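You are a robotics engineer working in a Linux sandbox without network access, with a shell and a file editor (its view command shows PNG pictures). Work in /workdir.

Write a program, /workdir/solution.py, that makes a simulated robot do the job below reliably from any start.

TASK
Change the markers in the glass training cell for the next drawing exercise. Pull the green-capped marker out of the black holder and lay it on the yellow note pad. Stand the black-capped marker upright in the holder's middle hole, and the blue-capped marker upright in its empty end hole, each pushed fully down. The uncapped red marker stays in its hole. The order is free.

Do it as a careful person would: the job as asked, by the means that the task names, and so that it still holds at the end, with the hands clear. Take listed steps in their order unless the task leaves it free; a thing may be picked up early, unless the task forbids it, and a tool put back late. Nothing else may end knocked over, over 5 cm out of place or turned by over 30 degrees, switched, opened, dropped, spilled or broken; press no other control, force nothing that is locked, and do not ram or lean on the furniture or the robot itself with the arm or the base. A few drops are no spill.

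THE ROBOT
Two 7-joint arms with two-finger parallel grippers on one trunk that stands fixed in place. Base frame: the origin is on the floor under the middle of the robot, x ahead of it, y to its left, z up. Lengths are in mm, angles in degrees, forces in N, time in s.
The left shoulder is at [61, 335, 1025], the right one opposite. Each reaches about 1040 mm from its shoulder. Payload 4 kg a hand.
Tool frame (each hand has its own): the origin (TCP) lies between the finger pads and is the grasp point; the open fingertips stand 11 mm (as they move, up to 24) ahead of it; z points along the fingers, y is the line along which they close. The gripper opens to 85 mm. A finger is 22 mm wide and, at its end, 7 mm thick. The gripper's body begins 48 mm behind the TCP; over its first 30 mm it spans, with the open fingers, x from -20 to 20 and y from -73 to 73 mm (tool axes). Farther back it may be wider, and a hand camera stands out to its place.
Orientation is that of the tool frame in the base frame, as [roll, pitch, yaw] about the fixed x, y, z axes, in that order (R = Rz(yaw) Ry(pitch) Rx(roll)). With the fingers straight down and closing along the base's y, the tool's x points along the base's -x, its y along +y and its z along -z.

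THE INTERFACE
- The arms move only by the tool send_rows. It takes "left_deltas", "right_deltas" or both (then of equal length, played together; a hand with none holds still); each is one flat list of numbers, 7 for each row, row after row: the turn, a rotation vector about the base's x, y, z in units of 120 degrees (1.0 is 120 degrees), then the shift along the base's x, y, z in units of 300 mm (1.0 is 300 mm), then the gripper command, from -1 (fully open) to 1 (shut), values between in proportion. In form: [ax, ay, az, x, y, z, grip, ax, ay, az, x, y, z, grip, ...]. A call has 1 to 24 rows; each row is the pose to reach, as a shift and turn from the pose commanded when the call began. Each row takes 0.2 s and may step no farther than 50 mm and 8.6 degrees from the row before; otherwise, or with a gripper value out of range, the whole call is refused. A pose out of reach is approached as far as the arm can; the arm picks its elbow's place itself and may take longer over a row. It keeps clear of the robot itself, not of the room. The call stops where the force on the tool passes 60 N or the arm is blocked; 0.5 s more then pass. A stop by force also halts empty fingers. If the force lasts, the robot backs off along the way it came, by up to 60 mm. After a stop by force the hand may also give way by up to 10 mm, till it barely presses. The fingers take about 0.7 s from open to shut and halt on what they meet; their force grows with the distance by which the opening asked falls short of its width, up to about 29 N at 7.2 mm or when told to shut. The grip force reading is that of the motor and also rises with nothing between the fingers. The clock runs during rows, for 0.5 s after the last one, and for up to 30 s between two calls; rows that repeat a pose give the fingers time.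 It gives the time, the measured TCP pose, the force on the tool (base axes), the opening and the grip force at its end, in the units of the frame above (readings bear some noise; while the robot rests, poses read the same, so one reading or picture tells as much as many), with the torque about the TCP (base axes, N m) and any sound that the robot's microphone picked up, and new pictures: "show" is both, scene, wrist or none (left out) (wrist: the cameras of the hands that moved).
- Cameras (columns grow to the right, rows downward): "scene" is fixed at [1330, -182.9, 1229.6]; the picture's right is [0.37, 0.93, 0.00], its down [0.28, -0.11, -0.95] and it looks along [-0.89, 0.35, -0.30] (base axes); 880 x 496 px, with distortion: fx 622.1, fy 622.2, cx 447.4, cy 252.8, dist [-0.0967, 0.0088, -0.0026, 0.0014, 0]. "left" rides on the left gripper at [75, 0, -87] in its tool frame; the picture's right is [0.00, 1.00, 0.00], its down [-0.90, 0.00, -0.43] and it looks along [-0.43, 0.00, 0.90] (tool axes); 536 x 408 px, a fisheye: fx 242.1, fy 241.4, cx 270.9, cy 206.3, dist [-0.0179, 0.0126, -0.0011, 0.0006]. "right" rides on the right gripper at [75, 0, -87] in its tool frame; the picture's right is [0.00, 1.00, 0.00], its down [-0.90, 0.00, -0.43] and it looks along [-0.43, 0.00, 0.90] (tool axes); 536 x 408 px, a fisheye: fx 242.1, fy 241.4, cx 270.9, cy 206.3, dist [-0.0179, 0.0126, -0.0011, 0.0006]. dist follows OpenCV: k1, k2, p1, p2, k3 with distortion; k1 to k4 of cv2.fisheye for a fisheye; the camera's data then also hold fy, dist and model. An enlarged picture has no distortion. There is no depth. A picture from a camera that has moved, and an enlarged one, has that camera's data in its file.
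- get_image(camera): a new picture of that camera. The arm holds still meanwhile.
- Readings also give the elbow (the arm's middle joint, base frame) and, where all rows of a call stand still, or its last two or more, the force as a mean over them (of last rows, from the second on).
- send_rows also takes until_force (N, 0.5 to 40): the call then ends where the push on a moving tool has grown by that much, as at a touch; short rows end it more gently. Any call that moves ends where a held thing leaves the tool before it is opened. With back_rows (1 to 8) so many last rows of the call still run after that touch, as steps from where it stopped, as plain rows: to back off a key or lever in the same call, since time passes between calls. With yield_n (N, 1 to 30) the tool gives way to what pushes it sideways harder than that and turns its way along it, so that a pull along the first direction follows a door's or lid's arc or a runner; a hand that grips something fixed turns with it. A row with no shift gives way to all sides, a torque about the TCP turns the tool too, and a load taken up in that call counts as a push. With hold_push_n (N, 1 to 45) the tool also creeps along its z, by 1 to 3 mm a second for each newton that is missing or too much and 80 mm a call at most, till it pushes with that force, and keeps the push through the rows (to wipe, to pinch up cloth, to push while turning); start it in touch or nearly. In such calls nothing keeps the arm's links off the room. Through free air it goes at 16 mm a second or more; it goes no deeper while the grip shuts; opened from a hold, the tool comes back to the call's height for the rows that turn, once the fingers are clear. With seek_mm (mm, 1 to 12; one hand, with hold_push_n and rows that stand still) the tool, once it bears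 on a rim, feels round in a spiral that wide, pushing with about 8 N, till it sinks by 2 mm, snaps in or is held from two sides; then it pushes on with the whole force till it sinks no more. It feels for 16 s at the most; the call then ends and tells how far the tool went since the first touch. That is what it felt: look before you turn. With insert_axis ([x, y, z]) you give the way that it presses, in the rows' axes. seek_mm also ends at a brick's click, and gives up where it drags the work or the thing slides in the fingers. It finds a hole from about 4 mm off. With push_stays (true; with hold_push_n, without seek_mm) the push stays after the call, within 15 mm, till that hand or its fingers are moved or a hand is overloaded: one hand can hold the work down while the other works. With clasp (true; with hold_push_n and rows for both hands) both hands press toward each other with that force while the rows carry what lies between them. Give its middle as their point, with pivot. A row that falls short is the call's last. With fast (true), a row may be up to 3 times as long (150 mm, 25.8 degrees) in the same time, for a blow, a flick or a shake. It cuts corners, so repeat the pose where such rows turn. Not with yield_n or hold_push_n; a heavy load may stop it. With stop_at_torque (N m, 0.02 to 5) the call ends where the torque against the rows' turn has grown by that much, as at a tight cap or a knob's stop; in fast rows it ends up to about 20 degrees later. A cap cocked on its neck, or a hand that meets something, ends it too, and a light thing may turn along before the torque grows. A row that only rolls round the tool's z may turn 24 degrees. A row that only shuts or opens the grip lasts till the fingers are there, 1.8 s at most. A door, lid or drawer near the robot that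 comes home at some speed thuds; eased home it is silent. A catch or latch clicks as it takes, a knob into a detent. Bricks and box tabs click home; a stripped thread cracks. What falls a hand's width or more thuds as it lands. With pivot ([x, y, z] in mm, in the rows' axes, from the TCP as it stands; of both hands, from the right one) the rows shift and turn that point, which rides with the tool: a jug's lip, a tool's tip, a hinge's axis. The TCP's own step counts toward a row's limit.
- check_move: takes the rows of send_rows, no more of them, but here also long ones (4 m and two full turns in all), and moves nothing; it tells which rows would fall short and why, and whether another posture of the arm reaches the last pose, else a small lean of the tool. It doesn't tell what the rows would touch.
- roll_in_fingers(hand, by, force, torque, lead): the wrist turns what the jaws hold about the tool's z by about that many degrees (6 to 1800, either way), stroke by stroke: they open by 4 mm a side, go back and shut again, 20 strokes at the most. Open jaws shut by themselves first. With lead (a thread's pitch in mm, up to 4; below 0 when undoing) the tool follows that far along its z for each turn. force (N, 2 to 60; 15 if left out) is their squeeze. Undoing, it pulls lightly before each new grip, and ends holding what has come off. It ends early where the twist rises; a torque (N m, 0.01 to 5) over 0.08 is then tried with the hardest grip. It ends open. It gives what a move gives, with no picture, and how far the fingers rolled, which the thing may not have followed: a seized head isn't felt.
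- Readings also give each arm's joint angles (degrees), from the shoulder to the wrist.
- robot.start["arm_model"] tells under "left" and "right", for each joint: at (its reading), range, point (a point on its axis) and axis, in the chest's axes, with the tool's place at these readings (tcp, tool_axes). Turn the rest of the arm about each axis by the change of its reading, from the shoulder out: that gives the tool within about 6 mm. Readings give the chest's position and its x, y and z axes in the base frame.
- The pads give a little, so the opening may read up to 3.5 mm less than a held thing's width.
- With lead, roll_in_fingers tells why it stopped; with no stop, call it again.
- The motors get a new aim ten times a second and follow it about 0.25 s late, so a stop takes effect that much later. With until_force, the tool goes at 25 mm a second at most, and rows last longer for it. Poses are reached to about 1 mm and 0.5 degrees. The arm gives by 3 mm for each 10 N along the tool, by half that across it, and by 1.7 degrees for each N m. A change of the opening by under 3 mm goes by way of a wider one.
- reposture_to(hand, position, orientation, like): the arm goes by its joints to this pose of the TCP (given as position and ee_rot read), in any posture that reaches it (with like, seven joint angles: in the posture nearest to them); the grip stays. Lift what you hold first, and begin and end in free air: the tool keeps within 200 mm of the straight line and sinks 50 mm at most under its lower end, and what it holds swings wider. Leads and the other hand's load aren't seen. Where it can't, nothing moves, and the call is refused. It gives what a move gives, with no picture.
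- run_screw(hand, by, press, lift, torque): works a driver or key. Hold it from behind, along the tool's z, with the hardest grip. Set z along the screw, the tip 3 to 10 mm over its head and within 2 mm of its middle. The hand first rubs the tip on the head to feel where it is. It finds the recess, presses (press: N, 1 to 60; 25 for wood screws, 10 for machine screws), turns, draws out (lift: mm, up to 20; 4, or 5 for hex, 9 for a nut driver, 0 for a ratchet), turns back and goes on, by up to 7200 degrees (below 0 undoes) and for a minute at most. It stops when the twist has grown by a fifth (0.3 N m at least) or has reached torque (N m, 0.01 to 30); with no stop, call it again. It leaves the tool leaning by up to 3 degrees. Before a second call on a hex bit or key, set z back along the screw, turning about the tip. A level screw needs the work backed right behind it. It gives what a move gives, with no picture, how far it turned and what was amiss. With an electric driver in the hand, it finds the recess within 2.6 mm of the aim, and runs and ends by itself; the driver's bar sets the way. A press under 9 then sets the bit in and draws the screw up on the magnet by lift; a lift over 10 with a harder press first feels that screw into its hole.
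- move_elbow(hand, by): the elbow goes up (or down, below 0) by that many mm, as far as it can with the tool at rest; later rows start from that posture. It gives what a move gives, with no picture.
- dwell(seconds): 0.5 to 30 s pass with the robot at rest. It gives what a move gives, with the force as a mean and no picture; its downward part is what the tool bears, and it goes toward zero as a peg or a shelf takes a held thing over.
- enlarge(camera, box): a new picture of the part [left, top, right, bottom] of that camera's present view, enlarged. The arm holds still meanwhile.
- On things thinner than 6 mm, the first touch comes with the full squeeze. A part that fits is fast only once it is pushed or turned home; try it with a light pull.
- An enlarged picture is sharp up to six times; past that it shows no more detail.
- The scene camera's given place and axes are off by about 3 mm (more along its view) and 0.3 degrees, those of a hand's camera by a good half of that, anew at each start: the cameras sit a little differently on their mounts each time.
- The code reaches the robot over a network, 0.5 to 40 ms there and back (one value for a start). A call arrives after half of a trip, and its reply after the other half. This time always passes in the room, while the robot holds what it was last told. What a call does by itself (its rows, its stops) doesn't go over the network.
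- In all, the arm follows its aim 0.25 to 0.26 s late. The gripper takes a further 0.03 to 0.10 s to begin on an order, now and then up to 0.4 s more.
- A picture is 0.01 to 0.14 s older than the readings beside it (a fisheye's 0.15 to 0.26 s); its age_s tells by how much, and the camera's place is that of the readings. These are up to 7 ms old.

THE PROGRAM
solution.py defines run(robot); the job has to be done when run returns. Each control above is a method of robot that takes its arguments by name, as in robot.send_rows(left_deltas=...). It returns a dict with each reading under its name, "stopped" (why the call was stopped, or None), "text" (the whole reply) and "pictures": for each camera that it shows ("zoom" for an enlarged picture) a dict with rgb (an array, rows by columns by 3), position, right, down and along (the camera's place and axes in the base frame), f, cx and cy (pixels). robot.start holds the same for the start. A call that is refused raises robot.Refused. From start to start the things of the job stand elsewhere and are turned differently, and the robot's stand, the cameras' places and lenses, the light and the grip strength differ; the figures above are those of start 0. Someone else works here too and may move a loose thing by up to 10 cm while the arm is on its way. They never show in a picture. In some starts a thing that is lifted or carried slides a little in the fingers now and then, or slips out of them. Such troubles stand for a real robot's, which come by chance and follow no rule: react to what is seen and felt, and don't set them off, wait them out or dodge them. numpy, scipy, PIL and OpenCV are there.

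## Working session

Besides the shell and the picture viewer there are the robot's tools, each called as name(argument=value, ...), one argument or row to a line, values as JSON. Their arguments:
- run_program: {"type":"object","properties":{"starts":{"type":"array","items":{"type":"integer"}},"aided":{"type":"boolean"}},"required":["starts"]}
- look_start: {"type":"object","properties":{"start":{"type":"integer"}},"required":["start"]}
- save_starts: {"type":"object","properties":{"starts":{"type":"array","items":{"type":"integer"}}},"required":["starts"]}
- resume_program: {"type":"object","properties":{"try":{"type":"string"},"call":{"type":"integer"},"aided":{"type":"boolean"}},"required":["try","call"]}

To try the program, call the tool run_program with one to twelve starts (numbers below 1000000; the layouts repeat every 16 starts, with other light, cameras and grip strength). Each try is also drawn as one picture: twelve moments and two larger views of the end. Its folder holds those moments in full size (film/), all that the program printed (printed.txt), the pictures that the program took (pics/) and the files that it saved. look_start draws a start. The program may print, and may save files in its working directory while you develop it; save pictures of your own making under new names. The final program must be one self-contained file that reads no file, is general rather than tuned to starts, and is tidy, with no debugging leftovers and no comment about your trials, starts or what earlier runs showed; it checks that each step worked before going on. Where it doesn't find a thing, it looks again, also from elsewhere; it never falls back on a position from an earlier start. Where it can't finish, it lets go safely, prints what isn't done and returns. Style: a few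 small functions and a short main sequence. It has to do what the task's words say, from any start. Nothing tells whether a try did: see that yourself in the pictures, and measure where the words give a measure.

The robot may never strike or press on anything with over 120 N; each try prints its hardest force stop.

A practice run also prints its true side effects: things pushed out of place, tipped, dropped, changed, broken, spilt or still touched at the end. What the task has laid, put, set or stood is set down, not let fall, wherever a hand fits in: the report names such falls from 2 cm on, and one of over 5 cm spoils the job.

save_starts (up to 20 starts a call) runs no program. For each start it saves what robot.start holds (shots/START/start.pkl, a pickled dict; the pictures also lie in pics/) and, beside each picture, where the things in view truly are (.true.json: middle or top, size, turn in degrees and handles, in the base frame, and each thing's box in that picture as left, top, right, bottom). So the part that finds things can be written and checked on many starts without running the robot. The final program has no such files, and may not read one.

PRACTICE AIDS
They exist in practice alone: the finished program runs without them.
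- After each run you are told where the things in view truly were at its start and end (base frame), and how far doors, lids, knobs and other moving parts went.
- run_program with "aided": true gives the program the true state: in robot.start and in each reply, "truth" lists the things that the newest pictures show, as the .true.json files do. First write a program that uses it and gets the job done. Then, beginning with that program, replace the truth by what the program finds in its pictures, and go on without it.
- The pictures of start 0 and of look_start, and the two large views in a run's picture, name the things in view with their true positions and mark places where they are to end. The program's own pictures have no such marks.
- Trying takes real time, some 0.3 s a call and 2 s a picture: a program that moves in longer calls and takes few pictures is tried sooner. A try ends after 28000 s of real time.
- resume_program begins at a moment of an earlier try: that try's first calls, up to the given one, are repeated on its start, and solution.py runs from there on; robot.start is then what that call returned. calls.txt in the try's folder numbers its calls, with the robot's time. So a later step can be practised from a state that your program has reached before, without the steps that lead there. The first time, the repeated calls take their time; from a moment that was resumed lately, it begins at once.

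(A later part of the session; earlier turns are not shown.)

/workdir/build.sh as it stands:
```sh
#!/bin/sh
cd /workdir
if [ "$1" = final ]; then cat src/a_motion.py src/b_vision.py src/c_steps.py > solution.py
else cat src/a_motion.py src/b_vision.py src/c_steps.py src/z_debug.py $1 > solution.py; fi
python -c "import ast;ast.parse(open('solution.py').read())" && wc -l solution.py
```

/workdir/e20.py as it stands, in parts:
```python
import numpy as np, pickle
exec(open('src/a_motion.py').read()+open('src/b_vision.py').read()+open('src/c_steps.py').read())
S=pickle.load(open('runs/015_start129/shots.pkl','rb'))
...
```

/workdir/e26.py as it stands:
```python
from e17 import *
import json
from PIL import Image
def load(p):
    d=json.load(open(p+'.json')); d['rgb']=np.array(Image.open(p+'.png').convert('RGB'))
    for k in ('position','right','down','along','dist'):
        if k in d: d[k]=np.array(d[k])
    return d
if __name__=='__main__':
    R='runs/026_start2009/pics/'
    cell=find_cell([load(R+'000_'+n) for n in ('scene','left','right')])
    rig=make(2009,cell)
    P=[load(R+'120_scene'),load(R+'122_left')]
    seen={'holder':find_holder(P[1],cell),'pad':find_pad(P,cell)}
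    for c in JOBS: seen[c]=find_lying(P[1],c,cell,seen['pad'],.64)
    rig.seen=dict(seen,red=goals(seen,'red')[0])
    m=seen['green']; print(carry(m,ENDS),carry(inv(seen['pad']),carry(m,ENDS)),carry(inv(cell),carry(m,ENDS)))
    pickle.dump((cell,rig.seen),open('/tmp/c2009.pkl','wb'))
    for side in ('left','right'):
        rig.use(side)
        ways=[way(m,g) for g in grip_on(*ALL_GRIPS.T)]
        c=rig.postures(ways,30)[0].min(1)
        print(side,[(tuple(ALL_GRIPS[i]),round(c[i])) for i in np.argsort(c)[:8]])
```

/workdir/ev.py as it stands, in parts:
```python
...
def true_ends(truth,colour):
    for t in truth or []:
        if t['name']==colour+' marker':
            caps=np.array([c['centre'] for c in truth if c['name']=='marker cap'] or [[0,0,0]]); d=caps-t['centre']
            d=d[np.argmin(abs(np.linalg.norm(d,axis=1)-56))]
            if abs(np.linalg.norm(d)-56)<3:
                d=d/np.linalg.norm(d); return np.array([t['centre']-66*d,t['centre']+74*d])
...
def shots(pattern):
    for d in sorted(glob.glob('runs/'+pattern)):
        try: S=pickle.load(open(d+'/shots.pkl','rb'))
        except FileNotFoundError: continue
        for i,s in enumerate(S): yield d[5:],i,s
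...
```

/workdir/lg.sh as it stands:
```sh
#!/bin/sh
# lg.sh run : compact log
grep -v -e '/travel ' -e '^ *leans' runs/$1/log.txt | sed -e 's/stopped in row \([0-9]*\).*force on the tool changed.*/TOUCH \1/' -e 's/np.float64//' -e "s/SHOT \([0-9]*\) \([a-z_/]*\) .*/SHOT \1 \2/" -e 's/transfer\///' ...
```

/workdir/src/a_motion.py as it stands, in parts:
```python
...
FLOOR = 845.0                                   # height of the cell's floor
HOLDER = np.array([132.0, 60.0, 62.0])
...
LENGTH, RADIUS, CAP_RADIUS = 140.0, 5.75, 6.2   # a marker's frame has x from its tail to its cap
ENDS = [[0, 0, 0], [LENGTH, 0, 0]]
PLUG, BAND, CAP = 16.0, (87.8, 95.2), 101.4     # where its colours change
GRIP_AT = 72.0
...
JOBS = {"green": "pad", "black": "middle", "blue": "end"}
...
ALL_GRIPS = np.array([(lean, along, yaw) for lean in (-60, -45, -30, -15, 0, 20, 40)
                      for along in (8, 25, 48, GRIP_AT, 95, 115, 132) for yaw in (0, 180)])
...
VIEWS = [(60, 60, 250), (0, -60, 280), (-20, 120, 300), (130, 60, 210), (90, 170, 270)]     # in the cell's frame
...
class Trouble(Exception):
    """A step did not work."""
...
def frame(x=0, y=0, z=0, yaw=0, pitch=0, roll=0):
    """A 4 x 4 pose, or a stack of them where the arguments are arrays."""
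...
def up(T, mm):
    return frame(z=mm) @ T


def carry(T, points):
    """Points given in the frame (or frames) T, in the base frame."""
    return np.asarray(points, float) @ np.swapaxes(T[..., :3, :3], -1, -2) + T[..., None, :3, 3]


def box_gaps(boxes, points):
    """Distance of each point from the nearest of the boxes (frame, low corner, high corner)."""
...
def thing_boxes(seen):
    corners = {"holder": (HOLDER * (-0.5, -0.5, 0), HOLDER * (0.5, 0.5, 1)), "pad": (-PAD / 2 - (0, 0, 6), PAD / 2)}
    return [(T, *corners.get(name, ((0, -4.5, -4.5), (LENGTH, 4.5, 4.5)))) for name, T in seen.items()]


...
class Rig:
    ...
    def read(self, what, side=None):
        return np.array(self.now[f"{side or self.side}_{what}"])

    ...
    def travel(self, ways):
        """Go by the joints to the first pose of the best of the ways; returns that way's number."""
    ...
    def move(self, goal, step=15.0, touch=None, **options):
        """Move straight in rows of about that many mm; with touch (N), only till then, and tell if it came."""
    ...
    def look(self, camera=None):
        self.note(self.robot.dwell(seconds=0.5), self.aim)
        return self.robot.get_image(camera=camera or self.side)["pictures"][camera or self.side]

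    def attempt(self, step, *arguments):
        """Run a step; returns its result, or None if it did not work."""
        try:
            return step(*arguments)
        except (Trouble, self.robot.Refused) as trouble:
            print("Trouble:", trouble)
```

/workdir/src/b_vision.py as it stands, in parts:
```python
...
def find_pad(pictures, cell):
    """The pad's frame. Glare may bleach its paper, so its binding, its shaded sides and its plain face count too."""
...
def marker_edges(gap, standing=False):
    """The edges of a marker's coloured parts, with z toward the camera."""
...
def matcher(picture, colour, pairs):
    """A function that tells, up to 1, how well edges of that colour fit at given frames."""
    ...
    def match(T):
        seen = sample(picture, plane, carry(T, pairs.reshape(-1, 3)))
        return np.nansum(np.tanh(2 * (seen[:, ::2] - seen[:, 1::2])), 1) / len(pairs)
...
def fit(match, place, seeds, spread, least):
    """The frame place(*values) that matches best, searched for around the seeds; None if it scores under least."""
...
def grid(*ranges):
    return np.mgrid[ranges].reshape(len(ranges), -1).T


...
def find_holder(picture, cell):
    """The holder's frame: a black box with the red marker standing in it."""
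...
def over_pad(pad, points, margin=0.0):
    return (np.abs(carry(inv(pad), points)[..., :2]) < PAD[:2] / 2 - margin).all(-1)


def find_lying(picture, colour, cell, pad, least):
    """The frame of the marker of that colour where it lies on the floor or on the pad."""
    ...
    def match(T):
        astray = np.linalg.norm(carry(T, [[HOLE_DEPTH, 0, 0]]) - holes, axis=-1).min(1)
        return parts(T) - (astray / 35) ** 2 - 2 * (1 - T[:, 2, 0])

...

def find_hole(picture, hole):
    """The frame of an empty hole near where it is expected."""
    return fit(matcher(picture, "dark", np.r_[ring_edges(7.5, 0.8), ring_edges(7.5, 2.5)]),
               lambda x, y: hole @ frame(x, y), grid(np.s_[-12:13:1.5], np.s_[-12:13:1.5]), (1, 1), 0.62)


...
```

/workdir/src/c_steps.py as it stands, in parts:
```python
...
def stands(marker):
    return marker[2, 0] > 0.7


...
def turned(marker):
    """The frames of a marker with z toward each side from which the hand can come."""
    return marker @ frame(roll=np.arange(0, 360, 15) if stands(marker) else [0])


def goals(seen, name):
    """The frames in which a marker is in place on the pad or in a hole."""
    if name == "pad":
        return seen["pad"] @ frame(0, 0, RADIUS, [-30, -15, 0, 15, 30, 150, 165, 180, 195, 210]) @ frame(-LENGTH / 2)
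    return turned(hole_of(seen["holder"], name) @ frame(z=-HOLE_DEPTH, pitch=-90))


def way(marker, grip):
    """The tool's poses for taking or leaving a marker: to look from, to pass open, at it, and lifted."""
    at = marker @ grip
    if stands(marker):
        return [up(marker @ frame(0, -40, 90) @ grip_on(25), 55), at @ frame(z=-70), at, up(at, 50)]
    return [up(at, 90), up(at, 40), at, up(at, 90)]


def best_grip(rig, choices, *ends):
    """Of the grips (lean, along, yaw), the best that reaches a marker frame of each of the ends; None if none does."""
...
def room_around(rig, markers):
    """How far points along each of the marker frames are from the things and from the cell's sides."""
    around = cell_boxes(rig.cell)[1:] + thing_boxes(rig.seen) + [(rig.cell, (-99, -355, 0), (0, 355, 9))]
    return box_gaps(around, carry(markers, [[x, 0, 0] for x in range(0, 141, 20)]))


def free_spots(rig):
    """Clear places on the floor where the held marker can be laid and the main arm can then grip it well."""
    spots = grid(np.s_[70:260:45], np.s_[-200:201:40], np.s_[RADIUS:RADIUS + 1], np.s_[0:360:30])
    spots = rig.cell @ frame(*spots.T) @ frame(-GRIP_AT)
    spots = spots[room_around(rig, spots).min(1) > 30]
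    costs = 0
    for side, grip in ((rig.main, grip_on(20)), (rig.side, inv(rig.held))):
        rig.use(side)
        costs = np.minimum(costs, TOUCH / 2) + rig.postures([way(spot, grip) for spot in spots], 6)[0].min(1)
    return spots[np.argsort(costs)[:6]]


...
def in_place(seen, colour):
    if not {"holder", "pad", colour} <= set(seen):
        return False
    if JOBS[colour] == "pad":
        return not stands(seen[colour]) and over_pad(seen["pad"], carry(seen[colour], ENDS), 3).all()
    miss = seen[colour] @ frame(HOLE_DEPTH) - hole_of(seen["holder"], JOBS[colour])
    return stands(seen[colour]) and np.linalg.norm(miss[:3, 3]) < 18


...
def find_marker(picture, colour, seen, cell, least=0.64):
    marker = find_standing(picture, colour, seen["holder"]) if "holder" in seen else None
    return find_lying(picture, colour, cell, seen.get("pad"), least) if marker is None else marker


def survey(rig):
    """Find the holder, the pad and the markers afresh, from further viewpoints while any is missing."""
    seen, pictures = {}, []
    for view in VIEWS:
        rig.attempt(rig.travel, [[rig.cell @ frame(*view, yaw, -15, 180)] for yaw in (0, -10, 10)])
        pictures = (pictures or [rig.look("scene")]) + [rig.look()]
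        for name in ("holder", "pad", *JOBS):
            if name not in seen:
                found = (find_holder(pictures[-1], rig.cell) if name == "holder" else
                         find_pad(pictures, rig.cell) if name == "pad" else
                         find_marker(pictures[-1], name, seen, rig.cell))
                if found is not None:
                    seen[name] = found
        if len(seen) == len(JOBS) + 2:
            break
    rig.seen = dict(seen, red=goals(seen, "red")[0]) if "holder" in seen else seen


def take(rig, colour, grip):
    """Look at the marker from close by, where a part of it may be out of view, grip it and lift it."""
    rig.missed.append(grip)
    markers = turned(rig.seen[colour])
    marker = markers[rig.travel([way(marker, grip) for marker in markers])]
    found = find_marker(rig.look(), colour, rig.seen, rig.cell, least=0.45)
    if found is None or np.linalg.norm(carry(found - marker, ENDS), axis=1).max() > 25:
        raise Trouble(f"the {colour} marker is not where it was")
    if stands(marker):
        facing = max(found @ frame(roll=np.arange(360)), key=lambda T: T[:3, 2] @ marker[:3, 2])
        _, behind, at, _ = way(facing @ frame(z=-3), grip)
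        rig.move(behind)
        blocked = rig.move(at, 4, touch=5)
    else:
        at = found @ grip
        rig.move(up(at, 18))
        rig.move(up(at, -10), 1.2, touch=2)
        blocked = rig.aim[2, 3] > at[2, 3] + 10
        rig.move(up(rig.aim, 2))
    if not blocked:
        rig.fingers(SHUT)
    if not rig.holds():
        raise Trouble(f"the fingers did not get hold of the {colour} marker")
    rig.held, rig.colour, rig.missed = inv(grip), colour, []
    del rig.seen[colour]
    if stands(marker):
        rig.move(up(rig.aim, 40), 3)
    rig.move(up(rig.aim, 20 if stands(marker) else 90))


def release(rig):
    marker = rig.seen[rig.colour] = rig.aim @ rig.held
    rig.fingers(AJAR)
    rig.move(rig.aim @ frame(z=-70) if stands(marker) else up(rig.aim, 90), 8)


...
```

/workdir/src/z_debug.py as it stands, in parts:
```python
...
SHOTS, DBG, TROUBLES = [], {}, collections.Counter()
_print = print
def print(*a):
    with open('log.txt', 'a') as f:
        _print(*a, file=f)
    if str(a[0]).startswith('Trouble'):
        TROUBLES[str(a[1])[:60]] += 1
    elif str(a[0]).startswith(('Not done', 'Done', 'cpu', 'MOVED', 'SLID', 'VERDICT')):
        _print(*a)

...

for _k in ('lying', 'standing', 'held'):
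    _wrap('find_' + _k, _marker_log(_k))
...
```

```bash
cd /workdir; python - <<'E'
p='src/c_steps.py'; s=open(p).read()
s=s.replace('''    return spots[np.argsort(costs)[:6]]
''','''    return spots[costs < costs.min() + 8]
''')
s=s.replace('''    return marker[2, 0] > 0.7
''','''    return marker[2, 0] > 0.93


def lies(marker):
    return carry(marker, ENDS)[:, 2].max() < FLOOR + 20
''')
s=s.replace('''        return not stands(seen[colour]) and over_pad(''','''        return lies(seen[colour]) and over_pad(''')
s=s.replace('''            break
    rig.seen = dict(seen, red=goals(seen, "red")[0]) if "holder" in seen else seen
''','''            break
    if "holder" in seen:
        seen |= {colour: find_propped(pictures[1:], colour, seen["holder"]) for colour in JOBS if colour not in seen}
        seen["red"] = goals(seen, "red")[0]
    rig.seen = {name: T for name, T in seen.items() if T is not None}
''')
old=s[s.index("def take(rig"):s.index("    if not blocked:\n")]
new='''def look_closely(rig, colour, marker):
    """The marker's frame as seen from close by, where a part of it may be out of view."""
    found = find_marker(rig.look(), colour, rig.seen, rig.cell, least=0.45)
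    if found is None or np.linalg.norm(carry(found - marker, ENDS), axis=1).max() > 25:
        raise Trouble(f"the {colour} marker is not where it was")
    return max(found @ frame(roll=np.arange(360)), key=lambda T: T[:3, 2] @ marker[:3, 2])


def take(rig, colour, grip):
    """Grip the marker and lift it."""
    rig.missed.append(grip)
    markers = turned(rig.seen[colour])
    marker = markers[rig.travel([way(marker, grip) for marker in markers])]
    if lies(marker):
        at = look_closely(rig, colour, marker) @ grip
        rig.move(up(at, 18))
        rig.move(up(at, -10), 1.2, touch=2)
        blocked = rig.aim[2, 3] > at[2, 3] + 10
        rig.move(up(rig.aim, 2))
    else:
        _, near, at, _ = way((look_closely(rig, colour, marker) if stands(marker) else marker) @ frame(z=-3), grip)
        rig.move(near)
        blocked = rig.move(at, 4, touch=5)
'''
s=s.replace(old,new)
open(p,'w').write(s)
p='src/b_vision.py'; s=open(p).read()
s=s.replace('''def find_hole(picture''','''def find_propped(pictures, colour, holder):
    """The frame of the marker of that colour if it lies on the holder or leans on its rim, from several views."""
    def place(x, y, yaw, pitch):
        leans, rim = np.abs(pitch) > 26, np.maximum(np.abs(x) / HOLDER[0], np.abs(y) / HOLDER[1]) * 2 + 1e-6
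        foot = HOLDER[2] / np.sin(np.radians(np.maximum(np.abs(pitch), 26)))      # from the rim down to the floor
        rests_at = np.where(leans, np.where(pitch < 0, foot, LENGTH - foot), LENGTH / 2)
        x, y = (x, y) / np.where(leans, rim, np.maximum(rim, 1))
        return holder @ frame(x, y, HOLDER[2], yaw, pitch * leans) @ frame(-rests_at, 0, RADIUS)
    seeds = grid(np.s_[-66:67:6], np.s_[-30:31:6], np.s_[0:360:8], np.s_[-60:61:5])
    on_rim = (np.abs(seeds[:, 0]) == 66) | (np.abs(seeds[:, 1]) == 30)
    views = [matcher(picture, colour, marker_edges(2.7)) for picture in pictures]
    return fit(lambda T: np.mean([match(T) for match in views], 0), place,
               seeds[(seeds[:, 3] == 0) | (on_rim & (np.abs(seeds[:, 3]) > 26))], (3, 3, 4, 3), 0.45)


def find_hole(picture''')
open(p,'w').write(s)
E
cat > e30.py <<'E'
from e17 import *
run=sys.argv[1]
S=pickle.load(open(f'runs/{run}/shots.pkl','rb'))[-5:]
print([s['tag'] for s in S], list(S[-1]['seen']))
P=[s['pic'] for s in S]; H=find_holder(P[0],S[0]['cell'])
for c in JOBS:
    t=time.time(); T=find_propped(P,c,H); e=true_ends(S[0]['truth'],c)
    print(c,round(D['s'],2),carry(T,ENDS).ravel(),None if e is None else (carry(T,ENDS)-e).ravel(),round(time.time()-t,1))
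    print('   lying',[(find_lying(p,c,S[0]['cell'],None,0),round(D['s'],2))[1] for p in P])
E
python e30.py 027_start169; grep -l "Not done" runs/01[1-7]*/log.txt runs/02[0-5]*/log.txt | while read f; do echo $f $(grep VERDICT $f); done | grep -v -E "black (0|[0-9]|8[89]|9[01])\.[0-9] blue (0|[0-9]|8[89]|9[01])\.[0-9]"
```

```text
['survey/look', 'survey/look', 'survey/look', 'survey/look', 'survey/look'] ['holder', 'pad', 'green', 'black', 'red']
green 0.0 [775.  216.4 850.  838.3 319.4 920.5] [215.  302.2  -9.  138.3 407.7  61.5] 1.9
   lying [np.float32(0.66), np.float32(0.78), np.float32(0.61), np.float32(0.18), np.float32(0.39)]
black 0.4 [664.4 224.9 850.2 759.8 306.9 911.5] [-114.6  -55.1  -26.8  -19.2   26.9 -105.5] 1.9
   lying [np.float32(0.5), np.float32(0.48), np.float32(0.79), np.float32(0.53), np.float32(0.54)]
blue 0.77 [746.7 172.4 849.4 758.6 278.9 939.5] [-3.6  2.9  0.4 -1.7  0.1  3.6] 1.9
   lying [np.float32(0.53), np.float32(0.38), np.float32(0.63), np.float32(0.53), np.float32(0.62)]
runs/013_start119/log.txt VERDICT tilt black 10.9 blue 0.0 red 77.2 green-pad [114. 303. 1.]
```

```bash
cd /workdir; python - <<'E'
p='src/b_vision.py'; s=open(p).read()
old=s[s.index("def find_propped("):s.index("def find_hole(picture")]
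s=s.replace(old,'''def find_by_holder(pictures, colour, holder):
    """The frame of a marker that lies on or beside the holder or leans on its rim; it takes several views to tell."""
    def place(x, y, yaw, pitch):
        leans, out = np.abs(pitch) > 26, 2 * np.maximum(np.abs(x) / HOLDER[0], np.abs(y) / HOLDER[1]) + 1e-6
        foot = HOLDER[2] / np.sin(np.radians(np.maximum(np.abs(pitch), 26)))      # from the rim down to the floor
        rests_at = np.where(leans, np.where(pitch < 0, foot, LENGTH - foot), LENGTH / 2)
        x, y = (x, y) / np.where(leans, out, 1)
        return holder @ frame(x, y, HOLDER[2] * (leans | (out < 1)), yaw, pitch * leans) @ frame(-rests_at, 0, RADIUS)
    flat = grid(np.s_[-150:151:6], np.s_[-114:115:6], np.s_[0:360:8], np.s_[0:1])
    leaning = grid(np.s_[-66:67:6], np.s_[-30:31:6], np.s_[0:360:8], np.s_[-60:61:5])
    leaning = leaning[(np.abs(leaning[:, :2]) == (66, 30)).any(1) & (np.abs(leaning[:, 3]) > 26)]
    views = [matcher(picture, colour, marker_edges(2.7)) for picture in pictures]
    return fit(lambda T: np.mean([match(T) for match in views], 0), place, np.r_[flat, leaning], (3, 3, 4, 3), 0.45)


''')
open(p,'w').write(s)
p='src/a_motion.py'; s=open(p).read()
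s=s.replace('''ENDS = [[0, 0, 0], [LENGTH, 0, 0]]
''','''ENDS, SPINE = [[0, 0, 0], [LENGTH, 0, 0]], [[x, 0, 0] for x in range(0, 141, 20)]
''')
open(p,'w').write(s)
p='src/c_steps.py'; s=open(p).read()
s=s.replace("carry(markers, [[x, 0, 0] for x in range(0, 141, 20)])","carry(markers, SPINE)")
old=s[s.index("def survey(rig)"):s.index("def look_closely(")]
s=s.replace(old,'''def in_doubt(seen):
    """The markers that are missing, or that seem to lie so near the holder that they may be leaning on it."""
    holder = thing_boxes({name: T for name, T in seen.items() if name == "holder"})
    return [c for c in JOBS if c not in seen or lies(seen[c]) and box_gaps(holder, carry(seen[c], SPINE)).min() < 15]


def survey(rig):
    """Find the holder, the pad and the markers afresh, from further viewpoints while any is missing or in doubt."""
    seen, pictures = {}, []
    for view in VIEWS:
        rig.attempt(rig.travel, [[rig.cell @ frame(*view, yaw, -15, 180)] for yaw in (0, -10, 10)])
        pictures = (pictures or [rig.look("scene")]) + [rig.look()]
        for name in ("holder", "pad", *JOBS):
            if name not in seen:
                found = (find_holder(pictures[-1], rig.cell) if name == "holder" else
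                         find_pad(pictures, rig.cell) if name == "pad" else
                         find_marker(pictures[-1], name, seen, rig.cell))
                if found is not None:
                    seen[name] = found
        if {"holder", "pad"} <= set(seen) and not in_doubt(seen):
            break
    for colour in in_doubt(seen) if "holder" in seen else []:
        if (found := find_by_holder(pictures[1:], colour, seen["holder"])) is not None:
            seen[colour] = found
    rig.seen = dict(seen, red=goals(seen, "red")[0]) if "holder" in seen else seen


''')
open(p,'w').write(s)
p='src/z_debug.py'; s=open(p).read()
s=s.replace("('lying', 'standing', 'held')","('lying', 'standing', 'held', 'by_holder')")
open(p,'w').write(s)
E
sed -i 's/find_propped/find_by_holder/' e30.py; python e30.py 027_start169
cat > src/t_lean.py <<'E'


# ================================================================ practice harness: lean markers on the holder
_transfer = transfer


def transfer(rig, colour):
    luck = DBG.setdefault('luck', np.random.default_rng(int(rig.robot.start['pictures']['scene']['rgb'].sum())))
    if colour in DBG.setdefault('spoilt', []) or colour == 'green':
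        return _transfer(rig, colour)
    DBG['spoilt'].append(colour)
    for _ in range(12):
        tail_down, pitch = luck.random() < 0.7, luck.uniform(30, 48)
        x, y, yaw = (luck.uniform(-62, -25), -30, luck.uniform(50, 110)) if luck.random() < 0.7 else (-66, luck.uniform(-25, 0), luck.uniform(0, 50))
        foot = 62 / np.sin(np.radians(pitch))
        place = rig.seen['holder'] @ frame(x, y, 64, yaw + 180 * (not tail_down), -pitch if tail_down else pitch) @ frame(-foot if tail_down else foot - 140, 0, RADIUS)
        if box_gaps(thing_boxes({k: v for k, v in rig.seen.items() if k not in (colour, 'holder')}), carry(place, SPINE)).min() < 10:
            continue
        grip = best_grip(rig, ALL_GRIPS, turned(rig.seen[colour]), place[None])
        if grip is not None:
            take(rig, colour, grip)
            rig.travel([way(place, grip)])
            rig.move(up(place @ grip, 15))
            rig.move(up(place @ grip, -6), 1.2, touch=2)
            release(rig)
            _print('LEAN', colour, round(x), y, round(yaw), round(pitch), tail_down)
            break
    return False
E
./build.sh src/t_lean.py
```

```text
['survey/look', 'survey/look', 'survey/look', 'survey/look', 'survey/look'] ['holder', 'pad', 'green', 'black', 'red']
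green 0.01 [930.1 353.1 850.8 795.3 315.  850.8] [370.1 438.9  -8.2  95.4 403.4  -8.2] 5.3
   lying [np.float32(0.66), np.float32(0.78), np.float32(0.61), np.float32(0.18), np.float32(0.39)]
black 0.35 [685.9 231.2 850.  769.  318.5 921.2] [-93.1 -48.8 -27.  -10.   38.5 -95.8] 4.6
   lying [np.float32(0.5), np.float32(0.48), np.float32(0.79), np.float32(0.53), np.float32(0.54)]
blue 0.77 [746.7 172.4 849.4 758.6 278.9 939.5] [-3.6  3.   0.4 -1.6  0.1  3.6] 4.5
   lying [np.float32(0.53), np.float32(0.38), np.float32(0.63), np.float32(0.53), np.float32(0.62)]
989 solution.py
```

run_program(
  starts=[176,177,179,186],
  aided=true,
)

```text
start 176: the program ran to its end; ended at 425 s after 236 calls; force stops 0; side effects: none; picture: runs/028_start176/film.png
truly, at the start (base frame, mm): green marker middle [739.0, 281.0, 943.0], turned 180.0 degrees; note pad middle [695.0, -80.0, 850.0], turned 108.0 degrees; black marker middle [672.0, 255.0, 851.0], turned 159.0 degrees; blue marker middle [766.0, 122.0, 851.0], turned -90.0 degrees; black marker holder third hole top [739.0, 281.0, 877.0], turned -179.0 degrees; cell door middle [251.0, 401.0, 1227.0], turned to 105.0 degrees (shut 0.0, open 110.0); marker cap middle [739.0, 281.0, 999.0], turned 180.0 degrees; marker cap middle [655.0, 202.0, 852.0], turned 159.0 degrees
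truly, at the end (base frame, mm): green marker middle [697.0, -81.0, 859.0], turned -99.0 degrees; note pad middle [695.0, -80.0, 850.0], turned 108.0 degrees; black marker middle [776.0, 280.0, 943.0], turned -114.0 degrees; black marker holder second hole top [778.0, 281.0, 877.0], turned -179.0 degrees; blue marker middle [737.0, 281.0, 943.0], turned -113.0 degrees; black marker holder third hole top [739.0, 281.0, 877.0], turned -179.0 degrees; cell door middle [251.0, 401.0, 1227.0], turned to 105.0 degrees (shut 0.0, open 110.0); cell door handle middle [-15.0, 518.0, 1170.0], turned to 0.0 degrees (shut 0.0, open 90.0)
truly, parts that move: cell door turns from 0 (shut) to 110 (open) degrees: 105 at the start, 105 to 105 on the way, 105 at the end; toy car wheel turns from 0 (shut) to 360 (open) degrees: 0 at the start, 0 to 0 on the way, 0 at the end; toy car wheel turns from 0 (shut) to 360 (open) degrees: 0 at the start, 0 to 0 on the way, 0 at the end; toy car wheel turns from 0 (shut) to 360 (open) degrees: 0 at the start, 0 to 0 on the way, 0 at the end; controller main switch turns from 0 (shut) to 90 (open) degrees: 90 at the start, 90 to 90 on the way, 90 at the end; cell door handle turns from 0 (shut) to 90 (open) degrees: 0 at the start, 0 to 0 on the way, 0 at the end
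LEAN black -28 -30 55 37 True
LEAN blue -27 -30 76 33 True
Done.
VERDICT tilt black 0.0 blue 0.0 red 108.9 green-pad [ 2. -1.  9.]
cpu 61 {}

start 177: the program ran to its end; ended at 354 s after 187 calls; force stops 0; side effects: none; picture: runs/028_start177/film.png
truly, at the start (base frame, mm): green marker middle [689.0, 331.0, 943.0], turned 180.0 degrees; note pad middle [637.0, -30.0, 850.0], turned 137.0 degrees; black marker middle [622.0, 305.0, 851.0], turned 159.0 degrees; black marker holder second hole top [728.0, 332.0, 877.0], turned -179.0 degrees; blue marker middle [716.0, 172.0, 851.0], turned -90.0 degrees; black marker holder third hole top [689.0, 331.0, 877.0], turned -179.0 degrees; cell door middle [201.0, 451.0, 1227.0], turned to 105.0 degrees (shut 0.0, open 110.0); marker cap middle [689.0, 331.0, 999.0], turned 180.0 degrees; marker cap middle [605.0, 252.0, 852.0], turned 159.0 degrees
truly, at the end (base frame, mm): green marker middle [639.0, -34.0, 859.0], turned 168.0 degrees; note pad middle [637.0, -30.0, 850.0], turned 137.0 degrees; black marker middle [728.0, 333.0, 943.0], turned 41.0 degrees; black marker holder second hole top [728.0, 332.0, 877.0], turned -179.0 degrees; blue marker middle [689.0, 331.0, 943.0], turned -55.0 degrees; black marker holder third hole top [689.0, 331.0, 877.0], turned -179.0 degrees; cell door middle [201.0, 451.0, 1227.0], turned to 105.0 degrees (shut 0.0, open 110.0)
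truly, parts that move: cell door turns from 0 (shut) to 110 (open) degrees: 105 at the start, 105 to 105 on the way, 105 at the end; toy car wheel turns from 0 (shut) to 360 (open) degrees: 0 at the start, 0 to 0 on the way, 0 at the end; toy car wheel turns from 0 (shut) to 360 (open) degrees: 0 at the start, 0 to 0 on the way, 0 at the end; toy car wheel turns from 0 (shut) to 360 (open) degrees: 0 at the start, 0 to 0 on the way, 0 at the end; toy car wheel turns from 0 (shut) to 360 (open) degrees: 0 at the start, 0 to 0 on the way, 0 at the end
LEAN black -36 -30 53 45 True
LEAN blue -66 -12.014590269269046 45 46 True
Done.
VERDICT tilt black 0.0 blue 0.0 red 97.1 green-pad [ 2. -4.  9.]
cpu 46 {}

start 179: the program ran to its end; ended at 593 s after 341 calls; force stops 0; side effects: none; picture: runs/028_start179/film.png
truly, at the start (base frame, mm): green marker middle [739.0, 381.0, 943.0], turned -180.0 degrees; note pad middle [667.0, 35.0, 850.0], turned 76.0 degrees; black marker middle [672.0, 356.0, 851.0], turned 159.0 degrees; black marker holder second hole top [778.0, 382.0, 877.0], turned -179.0 degrees; blue marker middle [766.0, 222.0, 851.0], turned -90.0 degrees; black marker holder third hole top [739.0, 381.0, 877.0], turned -179.0 degrees; cell door middle [251.0, 501.0, 1227.0], turned to 105.0 degrees (shut 0.0, open 110.0)
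truly, at the end (base frame, mm): green marker middle [673.0, 32.0, 859.0], turned -133.0 degrees; note pad middle [667.0, 35.0, 850.0], turned 76.0 degrees; black marker middle [777.0, 383.0, 943.0], turned -114.0 degrees; black marker holder second hole top [778.0, 382.0, 877.0], turned -179.0 degrees; blue marker middle [739.0, 382.0, 943.0], turned -98.0 degrees; black marker holder third hole top [739.0, 381.0, 877.0], turned -179.0 degrees; cell door middle [251.0, 501.0, 1227.0], turned to 105.0 degrees (shut 0.0, open 110.0)
truly, parts that move: cell door turns from 0 (shut) to 110 (open) degrees: 105 at the start, 105 to 105 on the way, 105 at the end; toy car wheel turns from 0 (shut) to 360 (open) degrees: 0 at the start, 0 to 0 on the way, 0 at the end; toy car wheel turns from 0 (shut) to 360 (open) degrees: 0 at the start, 0 to 0 on the way, 0 at the end; toy car wheel turns from 0 (shut) to 360 (open) degrees: 0 at the start, 0 to 0 on the way, 0 at the end; toy car wheel turns from 0 (shut) to 360 (open) degrees: 0 at the start, 0 to 0 on the way, 0 at the end
LEAN black -66 -20.099990921969656 2 37 False
LEAN blue -30 -30 81 31 True
Done.
VERDICT tilt black 0.0 blue 0.0 green-pad [ 6. -3.  9.]
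cpu 97 {'the blue marker is not where it was': 2, 'something is in the way to the blue marker': 1}

start 186: the program ran to its end; ended at 423 s after 242 calls; force stops 0; side effects: none; picture: runs/028_start186/film.png
truly, at the start (base frame, mm): green marker middle [686.0, -288.0, 943.0], turned 135.0 degrees; note pad middle [427.0, -479.0, 850.0], turned 73.0 degrees; black marker middle [621.0, -259.0, 851.0], turned 114.0 degrees; black marker holder second hole top [714.0, -315.0, 877.0], turned 136.0 degrees; blue marker middle [593.0, -420.0, 851.0], turned -135.0 degrees; black marker holder third hole top [686.0, -288.0, 877.0], turned 136.0 degrees; cell door middle [426.0, 141.0, 1227.0], turned to 105.0 degrees (shut 0.0, open 110.0); marker cap middle [686.0, -288.0, 999.0], turned 135.0 degrees; marker cap middle [571.0, -285.0, 852.0], turned 114.0 degrees; marker cap middle [634.0, -458.0, 852.0], turned -135.0 degrees
truly, at the end (base frame, mm): green marker middle [428.0, -481.0, 859.0], turned 43.0 degrees; note pad middle [428.0, -480.0, 850.0], turned 73.0 degrees; black marker middle [715.0, -317.0, 943.0], turned -34.0 degrees; blue marker middle [689.0, -292.0, 943.0], turned 67.0 degrees; cell door middle [426.0, 141.0, 1227.0], turned to 105.0 degrees (shut 0.0, open 110.0); cell door handle middle [320.0, 412.0, 1170.0], turned to 0.0 degrees (shut 0.0, open 90.0)
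truly, parts that move: cell door turns from 0 (shut) to 110 (open) degrees: 105 at the start, 105 to 105 on the way, 105 at the end; cell door handle turns from 0 (shut) to 90 (open) degrees: 0 at the start, 0 to 0 on the way, 0 at the end; toy car wheel turns from 0 (shut) to 360 (open) degrees: 0 at the start, 0 to 0 on the way, 0 at the end; toy car wheel turns from 0 (shut) to 360 (open) degrees: 0 at the start, 0 to 0 on the way, 0 at the end; toy car wheel turns from 0 (shut) to 360 (open) degrees: 0 at the start, 0 to 0 on the way, 0 at the end
LEAN black -66 -11.21833842230211 30 35 False
Done.
VERDICT tilt black 0.0 blue 0.0 green-pad [ 0. -1.  9.]
cpu 43 {'the marker slipped out of the fingers': 1}
```

```bash
cd /workdir; for n in 176 177 186; do echo == $n; sh lg.sh 028_start$n | grep -B6 -A2 -E "by_holder" | grep -E "by_holder|TAKE|STROKE" | cut -c1-150; done; echo == 179; sh lg.sh 028_start179 | grep -E "by_holder|TAKE|STROKE|Trouble|lying blue|standing blue|MOVED|release/fingers|nudge/move" | cut -c1-150 | tail -42
```

```text
== 176
     by_holder black score 0.62 [709.5 180.8 849.6 772.7 271.8 935.1] ERR [ 0.2 -0.8 -0.3 -1.7  0.1  0.1] 
TAKE black 20 @72
     by_holder blue score 0.78 [732.8 155.3 849.8 764.2 267.9 926.8] ERR [-2.   0.4  1.4 -0.6  0.4  0.8] 
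TAKE blue -30 @115
== 177
== 186
     by_holder black score 0.64 [ 690.5 -290.1  927.9  582.1 -248.3  849.8] ERR [-3.2 -8.9  4.2  4.4  0.7 -2.4] 
TAKE black 20 @72
== 179
     lying blue score 0.86 [701.5 220.2 850.8 841.4 225.2 850.8] ERR [ 1.4  0.6  0.9  1.4  0.6 -1.6] 
TAKE black 20 @95
#62 t125 release/fingers p[659.9 357.5 894.4] F[ 0.9 -0.4  0. ] w32.1    
     lying blue score 0.86 [701.3 219.4 850.8 841.2 224.2 850.8] ERR [ 1.3 -0.3  0.9  1.3 -0.5 -1.6] 
     by_holder black score 0.69 [755.3 350.9 924.7 637.3 359.8 849.9] ERR [ 5.1 -8.3 -9.3 -0.   3.2 -1.4] 
TAKE black -30 @72
#108 t206 transfer/lay/release/fingers p[643.8 248.5 871.6] F[-0.8 -0.8 -0.2] w32.1    
     lying blue score 0.86 [701.4 220.6 850.8 841.4 225.3 850.8] ERR [ 1.4  1.   0.9  1.4  0.6 -1.6] 
TAKE black 20 @72
#146 t279 transfer/insert/release/fingers p[760.6 367.4 950.5] F[ 0.3 -0.3  0. ] w31.9    
     lying blue score 0.86 [701.4 220.2 850.8 841.3 225.5 850.8] ERR [ 1.4  0.5  0.9  1.4  0.9 -1.6] 
TAKE blue -15 @72
     lying blue score 0.93 [701.8 221.  850.8 841.7 225.3 850.8] ERR [ 1.7  1.3  0.9  1.8  0.6 -1.6] 
#173 t333 release/fingers p[748.1 296.1 906.7] F[-0.3 -0.6  0.7] w32.1    
     lying blue score 0.62 None  
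     lying blue score 0.44 None  
     lying blue score 0.70 [736.2 234.5 850.8 794.  362.  850.8] ERR [  0.3   0.2   0.5  28.1   7.5 -64.7] 
     by_holder blue score 0.36 None  
TAKE blue -30 @72
     lying blue score 0.54 [744.8 219.7 850.8 757.8 359.  850.8] ERR [  9.  -14.7   0.5  -8.1   4.5 -64.7] 
Trouble: the blue marker is not where it was
     lying blue score 0.62 None  
     lying blue score 0.43 None  
     lying blue score 0.71 [735.8 234.8 850.8 794.  362.1 850.8] ERR [ -0.    0.5   0.5  28.1   7.6 -64.7] 
     by_holder blue score 0.36 None  
TAKE blue -15 @48
     lying blue score 0.67 [724.2 221.6 850.8 759.9 357.  850.8] ERR [-11.6 -12.7   0.5  -6.    2.4 -64.7] 
Trouble: the blue marker is not where it was
     lying blue score 0.62 None  
     lying blue score 0.46 None  
     lying blue score 0.70 [735.7 234.7 850.8 793.9 362.1 850.8] ERR [ -0.1   0.4   0.5  28.    7.5 -64.7] 
     by_holder blue score 0.36 None  
STROKE tip [55. -0.] shift [-37.4 -81.8] axis [ 10.8  23.5 -96.6]
#278 t485 transfer/nudge/move p[756.5 278.5 909.2] F[-0.5 -0.5  0.7] w0.0   TOUCH 18
Trouble: something is in the way to the blue marker
     lying blue score 0.61 None  
     lying blue score 0.46 None  
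     lying blue score 0.67 [738.5 237.8 850.8 813.8 355.8 850.8] ERR [  3.    3.    0.2  28.4   6.1 -62.3] 
     by_holder blue score 0.82 [736.6 235.4 850.1 787.2 348.8 914.7] ERR [ 1.2  0.5 -0.5  1.8 -0.9  1.6] 
TAKE blue 0 @72
#325 t564 transfer/insert/release/fingers p[729.4 366.5 949.5] F[-0.2 -0.9  0.3] w31.5    
     standing blue score 0.77 [ 739.6  376.3  877.   741.3  383.1 1016.9] ERR [ 0.6 -5.7  0.   2.3  1.1 -0.1] 
```

```bash
cd /workdir; python - <<'E'
p='src/b_vision.py'; s=open(p).read()
old=s[s.index("def find_by_holder("):s.index("def find_hole(picture")]
s=s.replace(old,'''def find_by_holder(pictures, colour, holder):
    """The frame of a marker that lies on or beside the holder or leans on its rim; it takes several views to tell."""
    def place(x, y, yaw, past, leans):
        """The marker's point that is so far past its middle rests at x, y, or leans on the rim next to that."""
        out = 2 * np.maximum(np.abs(x) / HOLDER[0], np.abs(y) / HOLDER[1]) + 1e-6
        pitch = -np.sign(past) * np.degrees(np.arcsin(HOLDER[2] / (LENGTH / 2 + np.abs(past)))) * leans
        rest = frame(*(x, y) / out ** leans, HOLDER[2] * np.maximum(out < 1, leans), yaw, pitch)
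        return holder @ rest @ frame(-LENGTH / 2 - past, 0, RADIUS)
    flat = grid(np.s_[-150:151:6], np.s_[-114:115:6], np.s_[0:360:6], np.s_[0:1], np.s_[0:1])
    leaning = grid(np.s_[-66:67:6], np.s_[-30:31:6], np.s_[0:360:6], np.s_[-70:71:4], np.s_[1:2])
    seeds = np.r_[flat, leaning[(np.abs(leaning[:, :2]) == (66, 30)).any(1)]]
    views = [matcher(picture, colour, marker_edges(2.7)) for picture in pictures]
    return fit(lambda T: np.mean([match(T) for match in views], 0), place, seeds, (3, 3, 4, 3, 0), 0.45)


''')
open(p,'w').write(s)
E
cat > e31.py <<'E'
from e17 import *
for d in sorted(glob.glob('runs/'+sys.argv[1])):
    S=pickle.load(open(d+'/shots.pkl','rb')); i=0; groups=[]; cur=[]
    for s in S:
        if not s['tag'].endswith('survey/look') or s['pic'].get('model')!='fisheye':
            if len(cur)==5: groups.append(cur)
            cur=[]
        else: cur.append(s)
    if len(cur)==5: groups.append(cur)
    for g in groups:
        P=[s['pic'] for s in g]; H=find_holder(P[0],g[0]['cell'])
        for c in JOBS:
            e=next((e for s in g if (e:=true_ends(s['truth'],c)) is not None),None)
            if e is None or e[1,2]-e[0,2]>130 or np.linalg.norm(e.mean(0)-H[:3,3])>150: continue
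            t=time.time(); T=find_by_holder(P,c,H)
            print(d[5:],c,round(D['s'],2),'z',e[:,2].round(),(carry(T,ENDS)-e).ravel(),round(time.time()-t,1),flush=True)
E
python e31.py '02[78]_start1[678]*'; sh lg.sh 028_start177 | grep -E "TAKE|release|lying b|standing b" | cut -c1-140 | sed -n 5,22p
```

```text
027_start169 blue 0.77 z [849. 936.] [-3.5  2.9  0.4 -1.6  0.1  3.6] 10.2
028_start176 black 0.62 z [850. 935.] [ 0.3 -0.8 -0.3 -1.7  0.2  0.2] 9.6
028_start176 blue 0.78 z [848. 926.] [-2.1  0.3  1.4 -0.6  0.5  0.6] 12.0
028_start179 black 0.69 z [934. 851.] [ 5.2 -8.3 -9.5 -0.   3.1 -1.4] 11.4
028_start179 blue 0.83 z [850. 915.] [ 1.3  0.1 -0.2  1.3 -0.7  1.3] 12.1
028_start179 blue 0.83 z [850. 915.] [ 1.2  0.1 -0.2  1.1 -0.8  1.3] 13.1
028_start179 blue 0.83 z [850. 915.] [ 1.3  0.1 -0.2  1.3 -0.8  1.3] 12.6
028_start179 blue 0.82 z [851. 913.] [ 1.1  0.6 -0.5  1.8 -0.9  1.7] 14.6
028_start186 black 0.64 z [924. 852.] [-3.2 -9.   4.2  4.4  0.7 -2.4] 10.4
#37 t72 transfer/lay/release/move p[637.3 -28.  970.1] F[-0.8  0.  -0.5] w31.6    
     lying black score 0.89 [645.4 366.7 850.8 600.2 234.2 850.8] ERR [ 3.2 -1.2  0.9  0.8 -0.4 -1.6] 
     lying blue score 0.83 [650.  169.3 850.8 789.9 173.4 850.8] ERR [-0.1 -0.3  0.9 -0.  -1.2 -1.6] 
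TAKE black 20 @95
     lying black score 0.96 [643.5 368.3 850.8 599.1 235.6 850.8] ERR [ 1.3  0.5  0.9 -0.3  1.  -1.6] 
#65 t127 release/fingers p[691.2 285.3 931.7] F[-0.8  0.2  0.1] w32.3    
#66 t130 release/move p[ 691.6  285.6 1022.1] F[ 0.6  0.5 -0.6] w32.3    
     lying black score 0.85 [658.7 191.7 850.8 795.5 221.4 850.8] ERR [ 0.1 -1.2  0.9  0.2 -1.4 -1.6] 
     lying blue score 0.83 [650.  169.  850.8 790.  173.6 850.8] ERR [-0.  -0.6  0.9  0.  -1.  -1.6] 
TAKE black 0 @72
     lying black score 0.96 [658.6 193.6 850.8 795.8 221.5 850.8] ERR [ 0.1  0.7  0.9  0.5 -1.3 -1.6] 
#93 t181 transfer/insert/release/fingers p[717.2 315.  949.2] F[-0.2  0.1 -0.6] w32.0    
#94 t184 transfer/insert/release/move p[681.2 254.7 948.2] F[ 0.   0.  -0.1] w32.0    
     standing black score 0.74 [ 723.2  324.8  877.1  730.1  332.3 1016.7] ERR [-4.8 -8.2  0.1  2.1 -0.7 -0.3] 
     lying blue score 0.83 [650.  169.2 850.8 790.  173.7 850.8] ERR [-0.  -0.5  0.9  0.  -0.9 -1.6] 
TAKE blue 0 @48
     lying blue score 0.93 [650.2 169.5 850.8 790.2 173.5 850.8] ERR [ 0.2 -0.1  0.9  0.2 -1.1 -1.6] 
#120 t230 release/fingers p[639.4 284.4 897.2] F[ 0.5  0.4 -0.7] w32.3    
```

```bash
cd /workdir; sed -n 1,22p src/w_drag.py; grep -n -E "^(8[0-9]|9[0-9]) " runs/026_start2009/calls.txt | tr '\n' ';'; ls shots | tr '\n' ' '
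```

```text
# ================================================================ experiment: friction drag
def ends_now(rig, c):
    rig.look(); return _true(DBG.get('truth'), c)


def run(robot):
    st = pickle.load(open('/workdir/shots/1007/start.pkl', 'rb'))
    cell = find_cell(st['pictures'].values())
    spy = Spy(robot); now = dict(st); now.update({k: v for k, v in robot.start.items() if k != 'pictures'}); now['arm_model'] = st['arm_model']
    spy.start = now
    rig = Rig(spy, cell); rig.use('left'); rig.fingers(AJAR)
    c = 'black'
    if PUSH:
        survey(rig)
        m = rig.seen[c]; gap = -30 - RADIUS - carry(inv(rig.seen['holder']) @ m, [[70, 0, 0]])[0, 1]
        globals()['ranked_strokes'] = lambda rig, marker: np.array([(70, -27, 0, gap + 27 - 14)])
        nudge(rig, c)
        _print('call', DBG['n'])
    for force, x in PLAN:
        survey(rig)
80:80 155.4 s send_rows;81:81 156.2 s send_rows;82:82 157.9 s send_rows;83:83 159.8 s send_rows;84:84 160.9 s reposture_to;85:85 162.2 s reposture_to;86:86 164.0 s send_rows;87:87 166.5 s send_rows;88:88 167.8 s send_rows;89:89 169.9 s reposture_to;90:90 171.9 s reposture_to;91:91 173.9 s reposture_to;92:92 175.9 s reposture_to;93:93 177.9 s reposture_to;94:94 179.9 s reposture_to;95:95 180.9 s dwell;96:96 180.9 s get_image;97:97 181.9 s dwell;98:98 181.9 s get_image;99:99 190.2 s send_rows;0 1 10 1007 11 12 13 130 14 15 16 17 18 19 2 20 21 22 23 24 25 26 27 28 29 3 30 31 34 4 42 5 58 6 7 74 8 9 
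```

```bash
cd /workdir; cat > src/s_resume.py <<'E'


# ================================================================ practice harness: go on from a moment of an earlier try
from e26 import load
_run2 = run


def run(robot):
    st = pickle.load(open('/workdir/shots/9/start.pkl', 'rb'))
    now = dict(robot.start)
    now['pictures'] = {n: load('/workdir/runs/026_start2009/pics/000_' + n) for n in ('scene', 'left', 'right')}
    for k in st:
        now.setdefault(k, st[k])
    robot.start = now
    _run2(robot)
E
python - <<'E'
p='/workdir/src/s_resume.py'; s=open(p).read()
s=s.replace("from e26 import load\n",'''import json
from PIL import Image
def load(p):
    d=json.load(open(p+'.json')); d['rgb']=np.array(Image.open(p+'.png').convert('RGB'))
    for k in ('position','right','down','along','dist'):
        if k in d: d[k]=np.array(d[k])
    return d
''')
open(p,'w').write(s)
E
./build.sh src/s_resume.py
```

```text
982 solution.py
```

resume_program(
  try="026_start2009",
  call=95,
  aided=true,
)

```text
start 2009: the program ran to its end; ended at 625 s after 270 calls; force stops 0; side effects: marker green was dropped, not set down; picture: runs/029_start2009/film.png
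truly, at the start (base frame, mm): green marker middle [739.0, 281.0, 943.0], turned 180.0 degrees; note pad middle [632.0, -90.0, 850.0], turned 103.0 degrees; black marker middle [672.0, 255.0, 851.0], turned 159.0 degrees; black marker holder second hole top [778.0, 281.0, 877.0], turned -179.0 degrees; blue marker middle [766.0, 122.0, 851.0], turned -90.0 degrees; black marker holder third hole top [739.0, 281.0, 877.0], turned -179.0 degrees; cell door middle [251.0, 401.0, 1227.0], turned to 105.0 degrees (shut 0.0, open 110.0); marker cap middle [739.0, 281.0, 999.0], turned 180.0 degrees; marker cap middle [655.0, 202.0, 852.0], turned 159.0 degrees
truly, at the end (base frame, mm): green marker middle [633.0, -89.0, 859.0], turned 112.0 degrees; note pad middle [632.0, -90.0, 850.0], turned 103.0 degrees; black marker middle [779.0, 280.0, 943.0], turned -118.0 degrees; black marker holder second hole top [778.0, 281.0, 877.0], turned -179.0 degrees; blue marker middle [739.0, 281.0, 943.0], turned 80.0 degrees; black marker holder third hole top [739.0, 281.0, 877.0], turned -179.0 degrees; cell door middle [251.0, 401.0, 1227.0], turned to 105.0 degrees (shut 0.0, open 110.0); cell door handle middle [-15.0, 518.0, 1170.0], turned to 0.0 degrees (shut 0.0, open 90.0)
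truly, parts that move: cell door turns from 0 (shut) to 110 (open) degrees: 105 at the start, 105 to 105 on the way, 105 at the end; controller main switch turns from 0 (shut) to 90 (open) degrees: 90 at the start, 90 to 90 on the way, 90 at the end; toy car wheel turns from 0 (shut) to 360 (open) degrees: 0 at the start, 0 to 0 on the way, 0 at the end; toy car wheel turns from 0 (shut) to 360 (open) degrees: 0 at the start, 0 to 0 on the way, 0 at the end; toy car wheel turns from 0 (shut) to 360 (open) degrees: 0 at the start, 0 to 0 on the way, 0 at the end; cell door handle turns from 0 (shut) to 90 (open) degrees: 0 at the start, 0 to 0 on the way, 0 at the end
Done.
VERDICT tilt black 0.0 blue 0.0 green-pad [1. 1. 9.]
cpu 61 {'the marker slipped out of the fingers': 5}
```

```bash
cd /workdir; awk '/TAKE black/{exit} {print}' runs/029_start2009/log.txt | sed -e 's/stopped in row \([0-9]*\).*force on the tool changed.*/TOUCH \1/' -e 's/np.float64//' -e "s/SHOT \([0-9]*\) \([a-z_/]*\) .*/SHOT \1 \2/" -e 's/transfer\///' | grep -v -E "survey/travel|park/travel|holder score|pad score|lying b" | cut -c1-220 | head -90; cat runs/029_start2009/printed.txt
```

```text
cell (array([570.,  30., 845.]), (-1.5))
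#3 t183 change_to/fingers p[ 631.9   88.6 1095.1] F[0.1 0.6 0.3] w32.0    
#7 SHOT 0 survey/look
#9 SHOT 1 survey/look
     lying green score 0.22 None  
#14 SHOT 2 survey/look
     lying green score 0.82 [ 681.1  -68.1  857.2  555.2 -129.2  857.2] ERR [ 0.7 -0.6  0.6  0.8 -1.2 -4.4] 
TAKE green 20 @72
#15 t199 take/take/travel p[ 577.7  -43.9 1094.3] F[-0.6 -0.4  0.2] w32.0 q[ 31  40 -23  43  25  87  -6]   
#16 t201 take/take/travel p[ 586.7  -57.9 1063. ] F[-1.1  0.1  0.7] w32.0 q[ 34  44 -23  41  28  88  20]   
#17 t203 take/take/travel p[ 597.5  -71.8 1032.1] F[ 0.2  0.  -0.5] w32.0 q[ 35  49 -25  38  33  88  46]   
#18 t205 take/take/travel p[ 606.4  -85.3 1000.1] F[-0.9  0.  -0.4] w32.0 q[ 37  53 -23  36  35  87  74]   
#19 t207 take/take/travel p[616.2 -99.2 969. ] F[-0.5 -0.1  0.7] w32.0 q[ 39  57 -25  33  40  87 100]   
#21 SHOT 3 take/take/look_closely/look
     lying green score 0.91 [ 682.7  -65.2  857.2  556.  -124.7  857.2] ERR [ 2.2  2.3  0.6  1.6  3.3 -4.4] 
#22 t210 take/take/move p[617.7 -96.1 898.2] F[ 0.8 -0.1 -0.2] w32.0    
#23 t214 take/take/move p[617.4 -96.2 879.3] F[ 0.2 -0.9 -0.1] w32.0   TOUCH 19
#24 t215 take/take/move p[617.4 -96.  881.5] F[0.  0.4 0.5] w32.0    
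#25 t217 take/take/fingers p[617.4 -96.1 881.5] F[ 0.2  0.4 -0.1] w10.4    
#26 t219 take/take/move p[617.8 -96.4 970.9] F[ 0.3 -0.1  0.6] w9.8  inhand [ 2.6  0.4 -2.2  2.5 -0.   2.8]  
#27 t220 lay/travel p[623.6 -92.9 970.3] F[ 0.7 -0.2  0.5] w9.8 q[ 39  57 -21  32  38  87 102] inhand [ 2.2  0.1 -2.6  2.1 -0.4  2.4]  
#28 t221 lay/travel p[628.1 -89.  969.2] F[0.5 0.6 0.5] w9.8 q[ 39  58 -21  30  37  88 101] inhand [ 1.7  0.4 -2.5  1.6 -0.2  2.5]  
#29 t222 lay/move p[629.3 -89.3 896.8] F[-0.9 -0.1 -0.3] w9.8  inhand [ 2.2  1.4 -2.2  2.1 -0.2  3.1]  
#30 t226 lay/move p[628.4 -89.7 881. ] F[-0.3  0.6  0.9] w9.8  inhand [ 2.1  1.  -2.3  2.  -0.6  2.7] TOUCH 16
#31 t228 lay/release/fingers p[628.4 -89.7 881.1] F[-0.4 -0.9  0.1] w32.3    
#32 t230 lay/release/move p[627.7 -89.6 972.1] F[0.2 0.3 0.2] w32.3    
#40 SHOT 4 survey/look
#42 SHOT 5 survey/look
     lying green score 0.20 None  
#47 SHOT 6 survey/look
     lying green score 0.83 [ 690.8  -57.9  857.2  568.2 -125.5  857.2] ERR [-0.3 -0.3  0.6  0.2 -1.4 -4.4] 
Done.
VERDICT tilt black 0.0 blue 0.0 green-pad [1. 1. 9.]
cpu 61 {'the marker slipped out of the fingers': 5}
```

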